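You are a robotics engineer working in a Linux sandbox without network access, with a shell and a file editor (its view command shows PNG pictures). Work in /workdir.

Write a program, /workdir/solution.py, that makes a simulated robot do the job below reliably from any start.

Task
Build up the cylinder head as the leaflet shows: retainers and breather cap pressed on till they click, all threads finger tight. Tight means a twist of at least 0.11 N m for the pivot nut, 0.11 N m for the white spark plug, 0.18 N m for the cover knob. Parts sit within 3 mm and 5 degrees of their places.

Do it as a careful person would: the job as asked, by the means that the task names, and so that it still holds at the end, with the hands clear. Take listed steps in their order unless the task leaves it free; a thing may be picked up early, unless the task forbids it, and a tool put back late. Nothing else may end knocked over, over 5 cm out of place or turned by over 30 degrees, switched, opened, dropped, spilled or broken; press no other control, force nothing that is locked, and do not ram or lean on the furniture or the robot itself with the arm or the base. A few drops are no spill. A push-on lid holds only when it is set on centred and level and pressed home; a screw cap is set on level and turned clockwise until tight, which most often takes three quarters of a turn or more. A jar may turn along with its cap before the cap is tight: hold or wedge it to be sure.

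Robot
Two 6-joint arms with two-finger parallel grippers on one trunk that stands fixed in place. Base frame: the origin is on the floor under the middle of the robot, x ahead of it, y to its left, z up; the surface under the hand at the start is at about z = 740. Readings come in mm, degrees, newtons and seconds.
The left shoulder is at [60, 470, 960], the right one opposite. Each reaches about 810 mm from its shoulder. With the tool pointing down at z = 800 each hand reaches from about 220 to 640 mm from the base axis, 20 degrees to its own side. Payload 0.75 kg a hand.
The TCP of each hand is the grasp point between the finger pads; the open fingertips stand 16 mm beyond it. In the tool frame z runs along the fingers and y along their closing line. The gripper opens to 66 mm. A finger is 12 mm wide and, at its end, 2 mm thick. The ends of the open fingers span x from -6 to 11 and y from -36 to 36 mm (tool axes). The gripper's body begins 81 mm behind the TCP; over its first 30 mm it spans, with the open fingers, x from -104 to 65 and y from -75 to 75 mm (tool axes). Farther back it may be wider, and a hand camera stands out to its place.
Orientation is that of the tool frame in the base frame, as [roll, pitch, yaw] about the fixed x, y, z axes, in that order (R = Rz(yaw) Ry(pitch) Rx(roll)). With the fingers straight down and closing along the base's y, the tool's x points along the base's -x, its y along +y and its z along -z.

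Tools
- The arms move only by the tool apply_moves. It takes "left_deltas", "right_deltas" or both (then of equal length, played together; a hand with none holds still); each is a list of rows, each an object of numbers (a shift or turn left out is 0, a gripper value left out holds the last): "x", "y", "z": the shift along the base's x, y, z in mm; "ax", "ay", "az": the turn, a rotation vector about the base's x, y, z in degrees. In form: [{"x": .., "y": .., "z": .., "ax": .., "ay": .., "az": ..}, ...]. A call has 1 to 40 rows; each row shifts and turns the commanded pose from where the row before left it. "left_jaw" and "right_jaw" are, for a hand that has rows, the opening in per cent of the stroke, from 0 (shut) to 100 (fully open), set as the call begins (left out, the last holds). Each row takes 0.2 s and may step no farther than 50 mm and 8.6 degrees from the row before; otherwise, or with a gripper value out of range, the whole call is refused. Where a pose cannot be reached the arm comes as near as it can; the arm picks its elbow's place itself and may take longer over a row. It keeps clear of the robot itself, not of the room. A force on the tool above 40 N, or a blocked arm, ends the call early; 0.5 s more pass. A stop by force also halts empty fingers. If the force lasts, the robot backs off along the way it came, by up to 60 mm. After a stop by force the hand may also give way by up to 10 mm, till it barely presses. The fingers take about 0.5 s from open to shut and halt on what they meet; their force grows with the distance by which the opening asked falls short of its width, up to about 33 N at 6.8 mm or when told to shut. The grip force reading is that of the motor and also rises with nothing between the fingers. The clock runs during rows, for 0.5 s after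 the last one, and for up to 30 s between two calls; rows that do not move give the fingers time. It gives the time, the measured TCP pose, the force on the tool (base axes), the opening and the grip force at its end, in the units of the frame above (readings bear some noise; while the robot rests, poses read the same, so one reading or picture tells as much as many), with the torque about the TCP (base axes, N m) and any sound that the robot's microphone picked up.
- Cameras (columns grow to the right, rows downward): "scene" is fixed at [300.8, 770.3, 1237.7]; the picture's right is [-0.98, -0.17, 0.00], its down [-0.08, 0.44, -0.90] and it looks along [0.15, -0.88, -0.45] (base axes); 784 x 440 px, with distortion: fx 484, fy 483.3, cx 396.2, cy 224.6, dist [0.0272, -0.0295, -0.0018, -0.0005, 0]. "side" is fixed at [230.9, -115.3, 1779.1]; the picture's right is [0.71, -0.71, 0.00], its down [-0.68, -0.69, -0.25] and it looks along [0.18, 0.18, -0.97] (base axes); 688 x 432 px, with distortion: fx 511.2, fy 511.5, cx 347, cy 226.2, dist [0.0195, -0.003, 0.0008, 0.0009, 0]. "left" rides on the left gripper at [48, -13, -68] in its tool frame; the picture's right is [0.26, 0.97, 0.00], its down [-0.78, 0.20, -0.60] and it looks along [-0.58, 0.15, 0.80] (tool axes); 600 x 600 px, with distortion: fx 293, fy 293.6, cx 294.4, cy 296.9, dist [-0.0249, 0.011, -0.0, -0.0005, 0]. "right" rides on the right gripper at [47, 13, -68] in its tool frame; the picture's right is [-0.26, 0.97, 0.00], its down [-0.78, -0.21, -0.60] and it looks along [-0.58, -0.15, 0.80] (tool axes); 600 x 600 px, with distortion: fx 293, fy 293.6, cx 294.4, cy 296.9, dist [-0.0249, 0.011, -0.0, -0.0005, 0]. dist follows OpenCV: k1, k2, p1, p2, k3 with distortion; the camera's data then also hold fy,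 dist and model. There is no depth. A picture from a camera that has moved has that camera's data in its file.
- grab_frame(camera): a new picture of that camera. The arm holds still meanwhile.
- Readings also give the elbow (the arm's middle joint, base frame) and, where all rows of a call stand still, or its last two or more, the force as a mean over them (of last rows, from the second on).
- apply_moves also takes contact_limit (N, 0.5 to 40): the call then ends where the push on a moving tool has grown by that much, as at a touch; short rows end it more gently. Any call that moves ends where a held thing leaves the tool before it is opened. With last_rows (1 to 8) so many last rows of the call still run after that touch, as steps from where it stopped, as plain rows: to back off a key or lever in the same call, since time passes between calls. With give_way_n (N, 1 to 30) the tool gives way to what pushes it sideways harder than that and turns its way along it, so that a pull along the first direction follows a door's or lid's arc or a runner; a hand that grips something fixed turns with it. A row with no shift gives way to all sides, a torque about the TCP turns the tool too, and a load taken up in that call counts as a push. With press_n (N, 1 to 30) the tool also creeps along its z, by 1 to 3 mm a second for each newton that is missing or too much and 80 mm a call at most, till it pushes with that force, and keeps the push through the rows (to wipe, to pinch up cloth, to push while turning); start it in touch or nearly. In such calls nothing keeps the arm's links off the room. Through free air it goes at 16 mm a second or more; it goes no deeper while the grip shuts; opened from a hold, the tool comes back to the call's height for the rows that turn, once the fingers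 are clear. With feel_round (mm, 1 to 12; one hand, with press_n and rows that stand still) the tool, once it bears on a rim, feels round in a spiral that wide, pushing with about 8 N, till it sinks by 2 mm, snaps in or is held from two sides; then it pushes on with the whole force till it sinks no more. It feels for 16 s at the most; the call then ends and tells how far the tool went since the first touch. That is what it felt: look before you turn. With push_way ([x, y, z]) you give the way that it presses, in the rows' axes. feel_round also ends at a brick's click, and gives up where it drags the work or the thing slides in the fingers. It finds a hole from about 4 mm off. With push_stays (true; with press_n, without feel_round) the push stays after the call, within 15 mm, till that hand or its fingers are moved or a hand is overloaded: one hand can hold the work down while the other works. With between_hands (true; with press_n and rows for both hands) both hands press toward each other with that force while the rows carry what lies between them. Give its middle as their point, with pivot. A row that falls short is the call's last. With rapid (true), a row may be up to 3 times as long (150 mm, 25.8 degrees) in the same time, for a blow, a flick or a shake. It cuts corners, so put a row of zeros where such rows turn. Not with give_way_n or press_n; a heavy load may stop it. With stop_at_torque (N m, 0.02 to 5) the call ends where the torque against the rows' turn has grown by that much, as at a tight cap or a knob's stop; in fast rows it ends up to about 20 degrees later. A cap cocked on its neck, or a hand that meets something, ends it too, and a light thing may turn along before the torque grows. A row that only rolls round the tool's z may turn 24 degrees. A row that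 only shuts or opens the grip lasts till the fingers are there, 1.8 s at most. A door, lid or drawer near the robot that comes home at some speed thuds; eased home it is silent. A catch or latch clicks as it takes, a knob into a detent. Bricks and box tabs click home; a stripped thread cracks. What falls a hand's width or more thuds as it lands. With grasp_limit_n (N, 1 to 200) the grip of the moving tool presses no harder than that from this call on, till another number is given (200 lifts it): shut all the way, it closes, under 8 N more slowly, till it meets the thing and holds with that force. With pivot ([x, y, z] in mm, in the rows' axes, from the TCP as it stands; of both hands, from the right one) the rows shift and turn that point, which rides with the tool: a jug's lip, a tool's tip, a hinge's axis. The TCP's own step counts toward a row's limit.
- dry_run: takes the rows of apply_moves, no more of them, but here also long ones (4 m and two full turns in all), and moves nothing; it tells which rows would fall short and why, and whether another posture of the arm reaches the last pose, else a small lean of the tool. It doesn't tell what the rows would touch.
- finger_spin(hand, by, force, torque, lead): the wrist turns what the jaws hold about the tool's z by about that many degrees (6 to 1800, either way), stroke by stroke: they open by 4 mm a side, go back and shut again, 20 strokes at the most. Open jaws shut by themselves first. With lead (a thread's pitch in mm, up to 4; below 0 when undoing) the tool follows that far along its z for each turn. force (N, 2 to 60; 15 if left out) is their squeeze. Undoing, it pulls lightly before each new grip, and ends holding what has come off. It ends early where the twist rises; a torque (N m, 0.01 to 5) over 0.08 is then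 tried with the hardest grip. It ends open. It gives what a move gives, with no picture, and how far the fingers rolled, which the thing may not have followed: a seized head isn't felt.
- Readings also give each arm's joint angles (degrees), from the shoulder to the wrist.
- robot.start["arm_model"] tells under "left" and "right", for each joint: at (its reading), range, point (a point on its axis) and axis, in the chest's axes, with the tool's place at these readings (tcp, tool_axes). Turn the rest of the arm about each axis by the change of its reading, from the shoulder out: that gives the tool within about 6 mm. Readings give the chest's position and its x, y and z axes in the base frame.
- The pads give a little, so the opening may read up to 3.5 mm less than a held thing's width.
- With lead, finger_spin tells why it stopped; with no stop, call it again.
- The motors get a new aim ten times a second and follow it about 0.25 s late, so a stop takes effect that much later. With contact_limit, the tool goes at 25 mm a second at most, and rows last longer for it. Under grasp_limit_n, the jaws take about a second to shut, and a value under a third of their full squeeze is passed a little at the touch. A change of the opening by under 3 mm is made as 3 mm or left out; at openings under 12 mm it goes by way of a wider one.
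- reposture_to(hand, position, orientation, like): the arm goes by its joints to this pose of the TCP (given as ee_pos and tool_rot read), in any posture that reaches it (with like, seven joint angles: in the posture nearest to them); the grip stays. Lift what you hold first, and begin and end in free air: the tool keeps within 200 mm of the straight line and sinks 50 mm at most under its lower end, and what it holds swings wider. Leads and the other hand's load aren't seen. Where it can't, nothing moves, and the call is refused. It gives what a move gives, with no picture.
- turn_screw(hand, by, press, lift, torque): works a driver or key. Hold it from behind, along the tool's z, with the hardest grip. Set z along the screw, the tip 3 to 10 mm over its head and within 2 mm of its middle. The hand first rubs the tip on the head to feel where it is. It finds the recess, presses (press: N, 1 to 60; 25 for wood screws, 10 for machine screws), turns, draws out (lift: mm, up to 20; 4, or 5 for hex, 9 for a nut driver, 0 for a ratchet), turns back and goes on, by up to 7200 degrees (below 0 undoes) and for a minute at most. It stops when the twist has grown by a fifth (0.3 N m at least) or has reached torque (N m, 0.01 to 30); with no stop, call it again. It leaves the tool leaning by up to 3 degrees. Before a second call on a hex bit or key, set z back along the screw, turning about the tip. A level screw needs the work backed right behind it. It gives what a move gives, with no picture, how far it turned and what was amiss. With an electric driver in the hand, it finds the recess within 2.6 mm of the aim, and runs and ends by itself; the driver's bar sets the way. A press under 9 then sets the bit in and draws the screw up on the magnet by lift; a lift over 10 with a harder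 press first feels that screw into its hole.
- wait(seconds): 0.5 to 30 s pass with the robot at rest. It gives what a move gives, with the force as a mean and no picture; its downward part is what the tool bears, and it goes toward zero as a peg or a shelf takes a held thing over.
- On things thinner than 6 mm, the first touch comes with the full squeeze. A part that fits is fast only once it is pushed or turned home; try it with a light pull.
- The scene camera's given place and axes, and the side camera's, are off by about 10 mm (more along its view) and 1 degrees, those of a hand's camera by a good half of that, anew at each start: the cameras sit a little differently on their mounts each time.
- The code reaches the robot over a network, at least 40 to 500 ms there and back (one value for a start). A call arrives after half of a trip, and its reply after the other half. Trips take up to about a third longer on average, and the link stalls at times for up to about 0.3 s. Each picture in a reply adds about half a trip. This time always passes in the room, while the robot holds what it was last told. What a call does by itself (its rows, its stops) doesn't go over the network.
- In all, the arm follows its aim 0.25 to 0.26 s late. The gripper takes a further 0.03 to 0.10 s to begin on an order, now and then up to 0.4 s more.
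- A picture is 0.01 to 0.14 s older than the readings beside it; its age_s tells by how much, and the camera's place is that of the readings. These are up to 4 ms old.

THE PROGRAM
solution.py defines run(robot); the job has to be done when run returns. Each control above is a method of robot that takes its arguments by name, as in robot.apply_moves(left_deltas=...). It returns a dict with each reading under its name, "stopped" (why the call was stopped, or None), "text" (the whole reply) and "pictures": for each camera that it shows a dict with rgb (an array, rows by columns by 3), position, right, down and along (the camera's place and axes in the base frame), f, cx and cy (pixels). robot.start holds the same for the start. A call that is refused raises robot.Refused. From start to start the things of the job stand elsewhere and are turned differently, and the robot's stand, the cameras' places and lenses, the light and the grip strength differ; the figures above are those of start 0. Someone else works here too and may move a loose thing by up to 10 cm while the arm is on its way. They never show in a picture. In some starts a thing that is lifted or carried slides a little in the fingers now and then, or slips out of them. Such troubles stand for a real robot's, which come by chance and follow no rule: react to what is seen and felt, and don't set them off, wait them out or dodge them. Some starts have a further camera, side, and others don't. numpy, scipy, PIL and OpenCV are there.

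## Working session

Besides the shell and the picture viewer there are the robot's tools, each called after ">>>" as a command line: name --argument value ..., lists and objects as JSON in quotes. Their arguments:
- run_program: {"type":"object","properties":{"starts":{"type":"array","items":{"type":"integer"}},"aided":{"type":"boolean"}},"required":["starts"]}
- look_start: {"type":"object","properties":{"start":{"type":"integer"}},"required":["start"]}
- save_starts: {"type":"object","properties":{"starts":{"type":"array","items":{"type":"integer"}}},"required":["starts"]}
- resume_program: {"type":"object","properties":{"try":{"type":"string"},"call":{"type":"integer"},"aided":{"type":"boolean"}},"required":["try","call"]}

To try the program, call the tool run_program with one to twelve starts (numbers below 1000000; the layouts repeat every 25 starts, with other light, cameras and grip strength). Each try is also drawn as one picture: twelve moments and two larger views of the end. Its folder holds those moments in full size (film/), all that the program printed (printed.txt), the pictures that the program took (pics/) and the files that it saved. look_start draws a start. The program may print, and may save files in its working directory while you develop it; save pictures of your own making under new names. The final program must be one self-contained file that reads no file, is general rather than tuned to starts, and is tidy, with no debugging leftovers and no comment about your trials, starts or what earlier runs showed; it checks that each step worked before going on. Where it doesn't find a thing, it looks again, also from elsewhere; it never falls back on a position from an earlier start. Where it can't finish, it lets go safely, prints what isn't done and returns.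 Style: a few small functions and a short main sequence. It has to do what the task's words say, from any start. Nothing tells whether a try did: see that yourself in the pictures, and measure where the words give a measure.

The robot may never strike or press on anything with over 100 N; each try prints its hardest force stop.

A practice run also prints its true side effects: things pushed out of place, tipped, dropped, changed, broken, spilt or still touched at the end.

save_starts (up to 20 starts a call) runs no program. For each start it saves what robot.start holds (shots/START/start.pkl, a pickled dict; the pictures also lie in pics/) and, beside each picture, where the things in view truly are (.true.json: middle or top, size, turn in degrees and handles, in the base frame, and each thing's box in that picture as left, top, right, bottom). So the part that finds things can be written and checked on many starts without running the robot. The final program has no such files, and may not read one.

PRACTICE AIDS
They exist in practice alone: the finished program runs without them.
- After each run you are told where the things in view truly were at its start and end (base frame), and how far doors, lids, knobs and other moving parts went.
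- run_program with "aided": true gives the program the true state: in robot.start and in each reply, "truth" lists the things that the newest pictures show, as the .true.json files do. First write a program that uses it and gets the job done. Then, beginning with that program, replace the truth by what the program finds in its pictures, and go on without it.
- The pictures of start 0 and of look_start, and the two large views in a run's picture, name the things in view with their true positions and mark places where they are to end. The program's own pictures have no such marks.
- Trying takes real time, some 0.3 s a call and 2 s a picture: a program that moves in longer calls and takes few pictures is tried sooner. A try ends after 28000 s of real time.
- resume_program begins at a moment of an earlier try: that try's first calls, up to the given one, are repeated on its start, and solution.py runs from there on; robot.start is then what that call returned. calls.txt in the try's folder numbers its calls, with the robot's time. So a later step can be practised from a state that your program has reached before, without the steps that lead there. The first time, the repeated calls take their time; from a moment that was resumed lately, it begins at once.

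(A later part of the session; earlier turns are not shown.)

```bash
cd /workdir && ls && cat dev/config.py && wc -l src/*.py
```

```text
dev
pics
runs
shots
solution.py
src
start0
tools
v
LIMIT=85
   290 src/arm.py
   438 src/find.py
   188 src/geom.py
   571 src/job.py
   115 src/kin.py
   147 src/parts.py
   310 src/plan.py
   152 src/sight.py
    95 src/world.py
  2306 total
```

```bash
cd /workdir && cat src/job.py
```

```text
from plan import *

# ---------------------------------------------------------------- the job

SURVEY = [(x, side * y, 0) for side in (1, -1) for x, y in ((-100, 90), (-100, 290), (110, 290), (125, 110))] + [(135, 0, 0)]
PECKS = np.vstack([np.zeros((3, 3)), ring(1.1, 0, sides=4)])
FINGER_EDGE = np.array([8.4, 0, 15])
GRIP_PLAY = np.array([1, 0.3, 1, 0.8, 2.5, 1.5])      # mm and degrees; y is along the closing line, z is up
GRIP_SLIP = np.array([2, 0.6, 5, 4, 12, 7])
ROCKER_PLAY = (0.4, 0.4, 0.4, 0.7, 0.7, 3)
EMPTY = 2.5     # mm between the fingers
TIGHT = 0.2     # N m
PATIENCE = 14   # setbacks with one part


class Team:
    """Both arms, of which one works while the other watches or is parked, and what they know of the scene."""

    def __init__(self, robot):
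        self.arms = [Arm(robot, side) for side in ("left", "right")]
        self.robot, self.active, self.scene = robot, self.arms[0], None
        self.chance = np.random.default_rng(0)

    def set_out(self):
        pictures = self.robot.start["pictures"]
        for attempt in range(3):
            work = find_board([Picture(data) for data in pictures.values()])
            if work is not None:
                deck = prism(plate((500, 1500), 0, -250, (-110, 0)), -120) + self.active.shoulder * (1, 0, 1)
                self.scene = Scene(apply(inv(work), deck))
                for arm, mate in (self.arms, self.arms[::-1]):
                    arm.set_out(work, self.scene, mate)
                for arm in self.arms:
                    arm.look(fit_fingers=True)
                return
            for arm in self.arms:
                arm.call("apply_moves", **{arm.side + "_deltas": [{"y": 30 * np.sign(arm.shoulder[1]), "z": 20}] * 2})
            pictures = {name: self.robot.grab_frame(camera=name)["pictures"][name] for name in pictures}
        raise Setback("the board is not to be seen")

    def use(self, arm):
        if not arm.mate.parked:
            arm.mate.park()
        arm.wake()
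        self.active = arm
        return arm

    def stand_clear(self):
        for arm in (self.active, self.active.mate):
            with suppress(Setback):
                if not arm.parked:
                    arm.park()

    def vary(self, amount):
        """Give the arms other preferences, so that a new attempt goes another way."""
        for arm in self.arms:
            arm.whim = amount * self.chance.normal(size=6) / 60

    def view(self, points, distance=270, sides=[None]):
        """Pictures of each point from each side."""
        found = [vantage(self.arms, self.scene, np.array(point, float), distance, side) for point in points for side in sides]
        pictures = []
        for arm, tool in sorted(found, key=lambda station: station[0] is not self.active):
            with suppress(Setback):
                if arm:
                    self.use(arm).travel(arm.joints(tool), jaw=STROKE)
                    pictures.append(arm.look(fit_fingers=True))
        return [picture for picture in pictures if picture.share >= 0.5]

    def circle(self, point, distance):
        """Three slanting views of a point."""
        return self.view([point], distance, ring(0.8, 1, sides=3) @ turn(self.chance.uniform(0, 120) * Z))


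def survey(team):
    pictures = team.view(SURVEY)
    team.scene.place_leaflet(pictures)
    team.scene.locate([part for part in team.scene.parts if not part.perched and not part.sure], pictures)
    note("survey", team)  # dev


def search(team, part):
    """Look at its seat or holder if it was lost there, round where it was last seen, and then everywhere."""
    middle = part.last_seen
    for perch in [part.seat(), part.holder] * (middle is not None):
        if perch is not None and norm((middle - perch[:3, 3])[:2]) < 25 and (pictures := team.circle(apply(perch, part.kind.middle), 170)):
            inspect(team.scene, part, perch, pictures)
    if middle is not None and part.pose is None:
        part.last_seen = middle
        team.scene.relocate(part, team.circle(np.r_[middle[:2], floor_height(middle)], 190), 150)
        part.sure = part.pose is not None and norm((part.middle() - middle)[:2]) < 60
        note("search", team, part)  # dev
    if part.pose is None:
        part.last_seen = None
        survey(team)
    if part.pose is None:
        raise Setback("the " + part.kind.name + " is not to be seen")


def close_in(team, part):
    """Bring a hand over the part, see it from close by, and settle how to take it."""
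    scene = team.scene
    for _ in range(4):
        plan = choose(team.arms, scene, part)
        note("plan", part, plan)  # dev
        arm, tool = plan.arm, plan.start @ plan.grasp.tool
        hover = lifted(tool, HOVER, away(tool))
        wide = cramp(scene.relief(), hover[None], STROKE)[0] < 2.5
        team.use(arm).travel(arm.joints(hover), jaw=STROKE if wide else plan.grasp.gap)
        if not scene.confirm(part, arm.look(part)):
            raise Setback("the " + part.kind.name + " does not lie as was thought")
        note("confirm", part)  # dev
        start = part.kind.nearest(part.pose, plan.start)
        now = start @ plan.grasp.tool
        way = inv(tool) @ now
        if norm(way[:3, 3]) < 12 and norm(turn_vector(way)) < 15 and cheapest(arm, scene.relief(), now[None], plan.grasp.gap)[0] < plan.cost + 8:
            return plan._replace(start=start)
    raise Setback("it is unclear how the " + part.kind.name + " lies")


def gauge(arm, afresh=False):
    """Look at how the held part sits in the fingers; gives the share of its edges that were found."""
    if arm.gap < EMPTY:
        raise Setback("the " + arm.held.kind.name + " has left the fingers")
    pictures, up, across = arm.looks(arm.held), away(arm.tool), arm.tool[:3, 1]
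    axes, afresh = pose(apply(arm.tool, PAD), np.c_[np.cross(across, up), across, up]), afresh or len(pictures) > 1
    frame, share, slid = track(arm.held.kind, arm.tool @ arm.grasp, pictures, GRIP_PLAY * (1 if afresh else 0.4), GRIP_SLIP, arm.share, axes)
    arm.hold = inv(arm.tool) @ frame
    if afresh or slid:
        arm.grasp, arm.share = arm.hold, share
    note("gauge", arm, share, slid, len(pictures))  # dev
    return share


def descend(arm, part, grasp):
    """Steer the open fingers down round the part, and up again where they land on it; gives the pose that they aim at."""
    tool, height = part.pose @ grasp.tool, 18
    arm.move(arm.line(lifted(tool, height, away(tool))), jaw=grasp.gap)
    for patience in np.linspace(0.8, 2.2, 8):
        part.pose, share = refit(part.kind, part.pose, [arm.look(part)], (1.5, 1.5, 0.1, 1, 1, 3))
        tool = part.pose @ grasp.tool
        miss = apply(lifted(tool, height, away(tool)) - arm.tool, PAD)
        note("near", part, share, miss)  # dev
        if share < 0.3:
            raise Setback("the " + part.kind.name + " is not under the hand")
        if not height and max(norm(miss[:2]) / 1.6, abs(miss[2]) / 1.3) < patience:
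            return tool
        astray = norm(miss[:2]) > max(patience, 1) * (grasp.gap - grasp.width) / 4
        height = astray * (height or 10 * (miss[2] < -3))
        arm.move([arm.steer(lifted(tool, height, away(tool)))])
    raise Setback("the fingers do not get round the " + part.kind.name)


def take(part, plan):
    arm, grasp, part.pose = plan.arm, plan.grasp, plan.start
    tool = descend(arm, part, grasp)
    arm.grip(0)
    if not max(grasp.width - 4.5, EMPTY) < arm.gap < span(part.kind, grasp.hold[None], 2)[0] - 1:
        part.sure = False
        raise Setback("the fingers did not close on the " + part.kind.name)
    arm.grasp = arm.hold = pose((inv(arm.tool) @ tool)[:3, 3] * (1, 0, 1)) @ inv(grasp.hold)
    arm.held, arm.share, arm.ends, arm.tries, arm.clicks = part, 0.75, plan.ends, 1, 0
    clearance, part.perched, part.sure = max(40, part.kind.clear * part.perched), False, False
    arm.rise(clearance)
    if gauge(arm, afresh=True) < 0.35:
        raise Setback("the " + part.kind.name + " does not show in the fingers")
    arm.tries = 0


def best_end(arm, ends):
    """Where to let the part go, as it now sits in the fingers."""
    _, k = giving(arm, arm.scene.relief(arm.held), ends, inv(arm.hold), arm.gap)
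    if k is None:
        raise Setback("the " + arm.held.kind.name + " can't be put there as it is held")
    return ends.poses[k]


def align(arm, target, within):
    """Steer the held part to a pose, or to a little over it, under the cameras' eyes; but not down against what stops it."""
    for n, patience in enumerate(np.linspace(1, 1.5, 6)):
        above = (arm.load - target)[2, 3]
        aim = lifted(target, above * (-2 < above < (4.5 if n < 2 else 99)))
        shift, spin = (aim - arm.load)[:3, 3], turn_vector(aim @ inv(arm.load))
        if max(norm(shift) / within, norm(spin / (1.6, 1.6, 2.0))) < patience:
            return
        arm.reach(aim @ inv(arm.hold), arm.hold[:3, 3], 3)
        gauge(arm)


def lower(arm, rest, height, force=0, inside=False):
    """Go down till the held part is that high over its rest, steering its tip, or the fingers once that is inside; gives the height reached."""
    kind = arm.held.kind
    shift = np.r_[(rest - arm.load)[:2, 3], kind.lowest(rest) + height - kind.lowest(arm.load)]
    tool, spot = (lifted(rest, height) @ inv(arm.hold), PAD) if inside else (pose(shift) @ arm.tool, arm.hold[:3, 3])
    arm.reach(tool, spot, 2, pace=0.3, push=arm.lean_on(-force * Z, spot), learn=0)
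    gauge(arm)
    note("lower", height, force, kind.lowest(arm.load) - kind.lowest(rest))  # dev
    return kind.lowest(arm.load) - kind.lowest(rest)


def let_go(arm, opening):
    arm.relax()
    arm.held.pose = arm.load
    arm.grip(max(arm.gap + opening, 13))
    arm.held = None
    arm.rise(45)


def set_aside(arm, ends):
    part, end = arm.held, best_end(arm, ends)
    arm.travel(arm.joints(lifted(end, 45) @ inv(arm.hold)))
    gauge(arm)
    align(arm, lifted(end, 8), 4)
    lower(arm, end, -1)
    let_go(arm, 14)
    part.pose = settled(part.kind, part.pose)
    note("aside", part)  # dev


def bites(arm):
    """Give the held nut a short turn under a light push; tells whether it then stands a pull."""
    arm.relax()
    push, path = arm.lean_on(-4 * Z, PAD), arm.through([about(arm.load[:3, 3], -degrees * Z) @ arm.tool for degrees in (15, 30, 45)])
    arm.move(path + push, learn=0)
    arm.relax()
    before = arm.tool
    arm.move([arm.q], pace=0.5, push=arm.lean_on(7 * Z, PAD), learn=0)
    note("bites", arm, apply(arm.tool - before, PAD))  # dev
    return apply(arm.tool - before, PAD)[2] < 2.5


def enters(arm, rest, enough):
    """Lower the held part in stages, pushing a little where it sticks; tells whether it has entered and come that near to its rest."""
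    kind, force, before = arm.held.kind, 0, np.inf
    mouth = max(kind.ledge - kind.loose - 1.5, 1.2)
    height = lower(arm, rest, max(mouth - 3, -1.5))
    if kind is NUT:
        return norm((arm.load - rest)[:2, 3]) < 2 and bites(arm)
    while height > 1.2 and arm.clicks < 1 and angle(arm.load[:3, 2], rest[:3, 2]) < 15:
        stuck = height > min(before - 1.5, mouth)
        force += 2.5 * stuck
        if force > 8 or (norm((arm.load - rest)[:2, 3]) > 1.2 if height > mouth else stuck and height < 0.7 * kind.drop):
            break
        before, height = height, lower(arm, rest, height - 1 if height > mouth else max(height - 18, 0), force, height <= mouth)
    return arm.clicks > 0 or (height < min(mouth, enough) and norm((arm.load - rest)[:2, 3]) < 3 + 3 * kind.slender)


def watch(arm, rest):
    """Have the idle arm watch the other's load go in, where it can; coils show too poorly from the side."""
    arm.mate.held.pose = arm.mate.load
    tool = None if arm.mate.held.kind.coiled else outlook(arm, rest)
    note("watch", arm, tool, rest)  # dev
    if tool is not None:
        arm.wake()
        arm.travel(arm.joints(tool), jaw=STROKE)


def insert(arm):
    """Bring the held part into its place; where it catches, lift it and try again, at last a little to one side."""
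    kind, ends = arm.held.kind, arm.ends
    rest, entry = best_end(arm, ends), kind.ledge - kind.loose + 3.5
    arm.travel(arm.joints(lifted(rest, ends.lift) @ inv(arm.hold)))
    watch(arm.mate, rest)
    arm.share = 1
    gauge(arm)
    if kind.clear > kind.ledge + 5:
        align(arm, lifted(rest, kind.clear - kind.loose), 1.8)
    for n, peck in enumerate(PECKS):
        align(arm, pose(peck) @ lifted(rest, entry), 0.7)
        if enters(arm, pose(peck) @ rest, 15 if kind.drop > 4 or n > 1 else 3.5):
            return
        note("caught", arm, arm.load[:3, 3])  # dev
        arm.rise(max(entry + 2 - (arm.load - rest)[2, 3], 1))
        gauge(arm, afresh=True)
    raise Setback("the " + kind.name + " does not go in")


def inspect(scene, part, expected, pictures):
    """See whether a part that was let go sits where it should."""
    kind = part.kind
    for picture in pictures:
        scene.screen(picture, part)
    frame, share, _ = track(kind, expected, pictures, (0.5, 0.5, 2, 1.5, 1.5, 2), (4, 4, 8, 8, 8, 10), 1)
    way = frame - kind.nearest(part.seat(), frame)
    off = norm(apply(way, min(kind.ledge, 2 * kind.middle[2]) * Z)[:2])
    square = off < 4 if kind.turns > 2 else off < 2.6 and norm(way[:2, 0]) < 0.07
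    part.pose, part.perched, part.placed = frame, True, square and np.abs(apply(way, kind.hull)[:, 2]).max() < kind.drop
    note("inspect", part, share)  # dev
    if not any(scene.shows(part, picture, frame, share) for picture in pictures):
        part.lose()
    if part.placed and kind.turns > 2:
        part.pose = pose(part.seat()[:3, 3] + way[2, 3] * Z * bool(kind.click), turn(bearing(frame[:, 0]) * Z))
    part.done = part.placed and not kind.thread and not kind.click
    if part.placed and kind is COVER:
        scene.take_in(part)


def leave(team, arm):
    """Let the held part go in its place, and check on it; from several sides if it seems to sit wrong."""
    part, expected = arm.held, pose(arm.held.seat()[:3, 3], turn(bearing(arm.load[:, 0]) * Z))
    let_go(arm, 6)
    if part.kind.click and arm.clicks > 0:
        return part.click_in()
    inspect(team.scene, part, expected, arm.looks(part))
    if part.pose is not None and not part.placed and (pictures := team.circle(part.middle(), 170)):
        inspect(team.scene, part, expected, pictures)
    if not part.placed:
        raise Setback("the " + part.kind.name + " does not sit right")


def regain(team, arm):
    """After a setback, see what has become of the held part; tells whether it is still to be carried."""
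    part = arm.held
    arm.grip(0)
    part.pose = arm.load
    way = (part.pose - part.seat())[:3, 3]
    if arm.gap < EMPTY:
        arm.held = None
        part.lose()
    elif norm(way) < 3:
        leave(team, arm)
    else:
        if norm(way[:2]) < 15:
            arm.rise(max(part.kind.clear + 5 - way[2], 1))
        arm.share = 1
        gauge(arm, afresh=True)
    return arm.held is not None


def deliver(team, part):
    """Bring the held part to where it is meant to go; if that fails time and again, set it down on the board."""
    arm = team.active
    arm.tries += 1
    if arm.tries > 1 and not regain(team, arm):
        return
    team.use(arm)
    if arm.tries > 2 + (part.kind is ROD):
        set_aside(arm, plain_ends(arm, team.scene) if arm.tries > 4 else aside_ends([arm], team.scene, part))
    elif arm.ends.final:
        insert(arm)
        leave(team, arm)
    else:
        set_aside(arm, arm.ends)


def guide(arm, tool, point, within):
    """Steer a point of the empty hand to its place under the camera's eye."""
    for patience in np.linspace(1, 1.5, 5):
        arm.look()
        miss = apply(tool - arm.tool, point)
        if max(norm(miss[:2]) / within, abs(miss[2]) / 2) < patience:
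            return
        arm.move([arm.steer(tool, point, 1.5)])


def straddle(team, arm, tool, gap, within=1.6):
    """Bring the open fingers down to a pose."""
    team.use(arm).travel(arm.joints(lifted(tool, 40)), jaw=gap)
    guide(arm, lifted(tool, 16), PAD, 2)
    guide(arm, tool, PAD, within)


def press(team, part):
    """Push on the middle of the part with the fingers' edge, harder and harder till it clicks."""
    height, gap = part.kind.click
    tools = np.vstack([leaning(spun(lifted(part.pose, height)), lean, FINGER_EDGE) for lean in range(9, 50, 8)])
    arm, tool = approach(team.arms, team.scene.relief(part), tools, gap)
    if arm is None:
        raise Setback("no hand can press the " + part.kind.name)
    team.use(arm).travel(arm.joints(lifted(tool, 40)), jaw=gap)
    guide(arm, lifted(tool, 4), FINGER_EDGE, 0.8)
    arm.move([arm.steer(tool, FINGER_EDGE)], push=arm.lean_on(-2 * Z, FINGER_EDGE), learn=0)
    touch, clicks = arm.q, arm.clicks
    for force in (12, 17, 22, 27, 33):
        arm.move([touch], pace=0.3, push=arm.lean_on(-force * Z, FINGER_EDGE), learn=0)
        note("press", arm, force)  # dev
        if arm.clicks > clicks:
            part.click_in()
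            break
    arm.relax()
    arm.rise(40)
    if not part.done:
        raise Setback("the " + part.kind.name + " does not click")


def twist(arm, tools, gap, pace):
    """One stroke with the fingers shut and back with them open; tells in which of its steps the torque stopped it, if in any."""
    path, stop = arm.through(tools), None
    try:
        arm.move(path[1:], pace, pause=3, rest=0, jaw=0, learn=0, stop_at_torque=TIGHT)
    except Setback as setback:
        if "torque" not in str(setback):
            raise
        stop = np.abs(path - arm.q).sum(1).argmin()
    note("twist", arm, stop)  # dev
    if arm.gap < 8:
        raise Setback("the fingers have slid off")
    arm.move(path[stop::-1], 2.5, pause=3, jaw=gap, learn=0.2)
    return stop


def straighten(team, rocker):
    """Square a rocker arm up by shutting the fingers on one of its ends."""
    tools = np.array([leaning(rocker.goal @ grip.frame, lean) for grip in ROCKER.grips[4:] for lean in range(-45, 46, 9)])
    arm, tool = approach(team.arms, team.scene.relief(rocker), tools, 23)
    if arm:
        straddle(team, arm, tool, 23, 0.5)
        arm.grip(0)
        arm.grip(23)
        arm.rise(40)
        rocker.pose, share = refit(ROCKER, rocker.goal, [arm.look(rocker)], ROCKER_PLAY)
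        note("straight", rocker, bearing(rocker.pose[:, 0]), share)  # dev


def has_crept(rocker, nut):
    """Whether a rocker has turned along with its nut, which is about to clamp it."""
    return rocker and not nut.snug and 0.2 < (nut.pose - nut.goal)[2, 3] < 2.2 and abs(bearing(rocker.pose[:, 0]) - 0.5) > 2.8


def run_down(arm, part, tools, gap, rocker):
    """Turn the part stroke by stroke, slowly near the end; tells whether the torque has stopped two strokes running."""
    step = part.kind.thread[0] * (len(tools) - 1) / 24
    for _ in range(int(((part.pose - part.goal)[2, 3] + 3) / step) + 3):
        left, snug = (part.pose - part.goal)[2, 3], part.snug
        stop = twist(arm, lifted(part.pose, -min(step, left)) @ tools, gap, 1 if snug or left < 1 else 2.5)
        part.snug = stop is not None
        part.pose = lifted(part.pose, -min(step * (stop / len(tools) if part.snug else 1), left))
        if snug and part.snug and stop < 6:
            with suppress(Setback):
                arm.move(arm.through(part.pose @ tools[1:4]), pause=3, jaw=0, learn=0)    # a stop springs back a little
            note("snug", arm, part)  # dev
            return True
        arm.cal.loosen(0.3)
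        picture = arm.look(rocker)
        if rocker:
            frame, share = refit(ROCKER, rocker.pose, [picture], ROCKER_PLAY)
            rocker.pose = frame if share > 0.55 else rocker.pose
            note("rocker", rocker, bearing(frame[:, 0]), share)  # dev
            if share > 0.55 and has_crept(rocker, part):
                break
    return False


def tighten(team, part):
    """Turn the part down its thread till it is tight, and see that it has come down."""
    kind, scene = part.kind, team.scene
    (arm, tools), gap = stroke(team.arms, scene, part), 1.16 * kind.thread[2] + 7
    rocker = scene.parts[scene.parts.index(part) - 2] if kind is NUT else None
    note("stroke", arm, part, tools)  # dev
    straddle(team, arm, part.pose @ tools[0], gap)
    tight = run_down(arm, part, tools, gap, rocker)
    arm.grip(gap)
    arm.rise(40)
    if has_crept(rocker, part):
        return straighten(team, rocker)
    frame, share = refit(kind, part.pose, [arm.look(part)], (0.3, 0.3, 2.5, 0.5, 0.5, 20))
    height = (frame - part.goal)[2, 3]
    part.done = tight and height < 2.5
    note("tight", arm, part, frame, share)  # dev
    if height >= 2.5:
        part.pose, part.placed, part.snug = frame, height < 0.8 * kind.loose, False
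    if not part.done:
        raise Setback("the " + kind.name + " is not tight yet")


def draw_board(team, arm, shift):
    """Take hold of the head and slide the board over the table."""
    _, tool, width, tight = handle(arm, team.scene, shift)
    straddle(team, arm, tool, width + 14)
    arm.grip(0)
    start, base, push = arm.tool, arm.cal.base(), np.zeros(6)
    count = int(norm(shift) / 25) + 1
    with suppress(Setback):
        for q in arm.through([pose(shift * min(k / count, 1)) @ start for k in range(1, count + 5)]):
            arm.move([q], pace=0.25, push=push, learn=0)
            push = (push + 0.6 * (q - arm.q)).clip(-2.5, 2.5)
            note("draw", arm, apply(arm.tool - start, PAD))  # dev
            if arm.gap < 3 or (apply(arm.tool - start, PAD) - shift) @ unit(shift) > -4:
                break
    arm.relax()
    arm.cal.follow(pose(apply(arm.tool - start, PAD) * (1, 1, 0) * (arm.gap > 3)))
    arm.cal.loosen(6)
    arm.grip(width + 14)
    arm.rise(45)
    arm.look()
    motion = base @ inv(arm.cal.base())
    note("drawn", motion[:3, 3], bearing(motion[:, 0]))  # dev
    team.scene.follow(motion)
    arm.mate.cal.follow(motion)
    if tight:
        tight.done = False
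    if motion[:3, 3] @ unit(shift) < 5:
        raise Setback("the board does not come along")
    survey(team)


def make_room(team, parts):
    """Move the board where one of these parts is out of easy reach, or back where it has strayed; tells whether it did."""
    scene = team.scene
    costs = {part: hardship(team.arms, scene, part) for part in parts if part.pose is not None and not part.perched}
    if max(costs.values(), default=0) < AWKWARD and norm(scene.home[:2, 3]) < ASTRAY:
        return False
    for part, cost in costs.items():
        part.awkward |= cost > AWKWARD / 2
    arm, shift = best_draw(team.arms, scene, [part for part in scene.parts if part.awkward and part.pose is not None and not part.perched])
    note("room", [round(cost) for cost in costs.values()], arm and arm.side, shift)  # dev
    if arm:
        draw_board(team, arm, shift)
    return arm is not None


def recover(arm):
    """Stop pressing, and let go of anything that the hand isn't carrying."""
    arm.bias = np.zeros(6)
    with suppress(Setback):
        arm.relax()
        if not arm.held and arm.reply[arm.side + "_gripper_force"] > 5:
            arm.grip(arm.gap + 8)
        arm.anchor()
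    arm.cal.loosen(3)


def advance(team, part):
    """Take the next step with a part, from whatever state it is in."""
    if team.active.held:
        deliver(team, part)
    elif part.pose is None:
        search(team, part)
    elif make_room(team, [part]):
        return
    elif not part.placed:
        take(part, close_in(team, part))
    elif part.kind.click:
        press(team, part)
    else:
        tighten(team, part)


def build(team):
    """Work through the parts in their order. One that is in its place but won't go home is left so; one that isn't ends the work."""
    steps, setbacks = Counter(), Counter()
    while True:
        part = next((part for part in team.scene.parts if not part.done and not (part.placed and setbacks[part] > PATIENCE)), None)
        spent = setbacks[part] - PATIENCE - 5 * bool(team.active.held)
        if part is None or spent > 0 or steps[part] > 4 * PATIENCE:
            return
        note("step", team, part)  # dev
        steps[part] += 1
        try:
            advance(team, part)
        except (Setback, ValueError, RuntimeError) as setback:
            print(f"{part.kind.name}: {setback}")
            note("setback", team, part, setback)  # dev
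            setbacks[part] += 1
            recover(team.active)
        team.vary(setbacks[part] > 1 and not part.done)


def run(robot):
    team = Team(robot)
    try:
        team.set_out()
        survey(team)
        with suppress(Setback):
            make_room(team, team.scene.parts)
        build(team)
        team.stand_clear()
    except Setback as setback:
        print(setback)
    left = [part.kind.name for part in (team.scene.parts if team.scene else parts_list()) if not part.done]
    print("Not done: " + ", ".join(left) if left else "The head is built up.")
```

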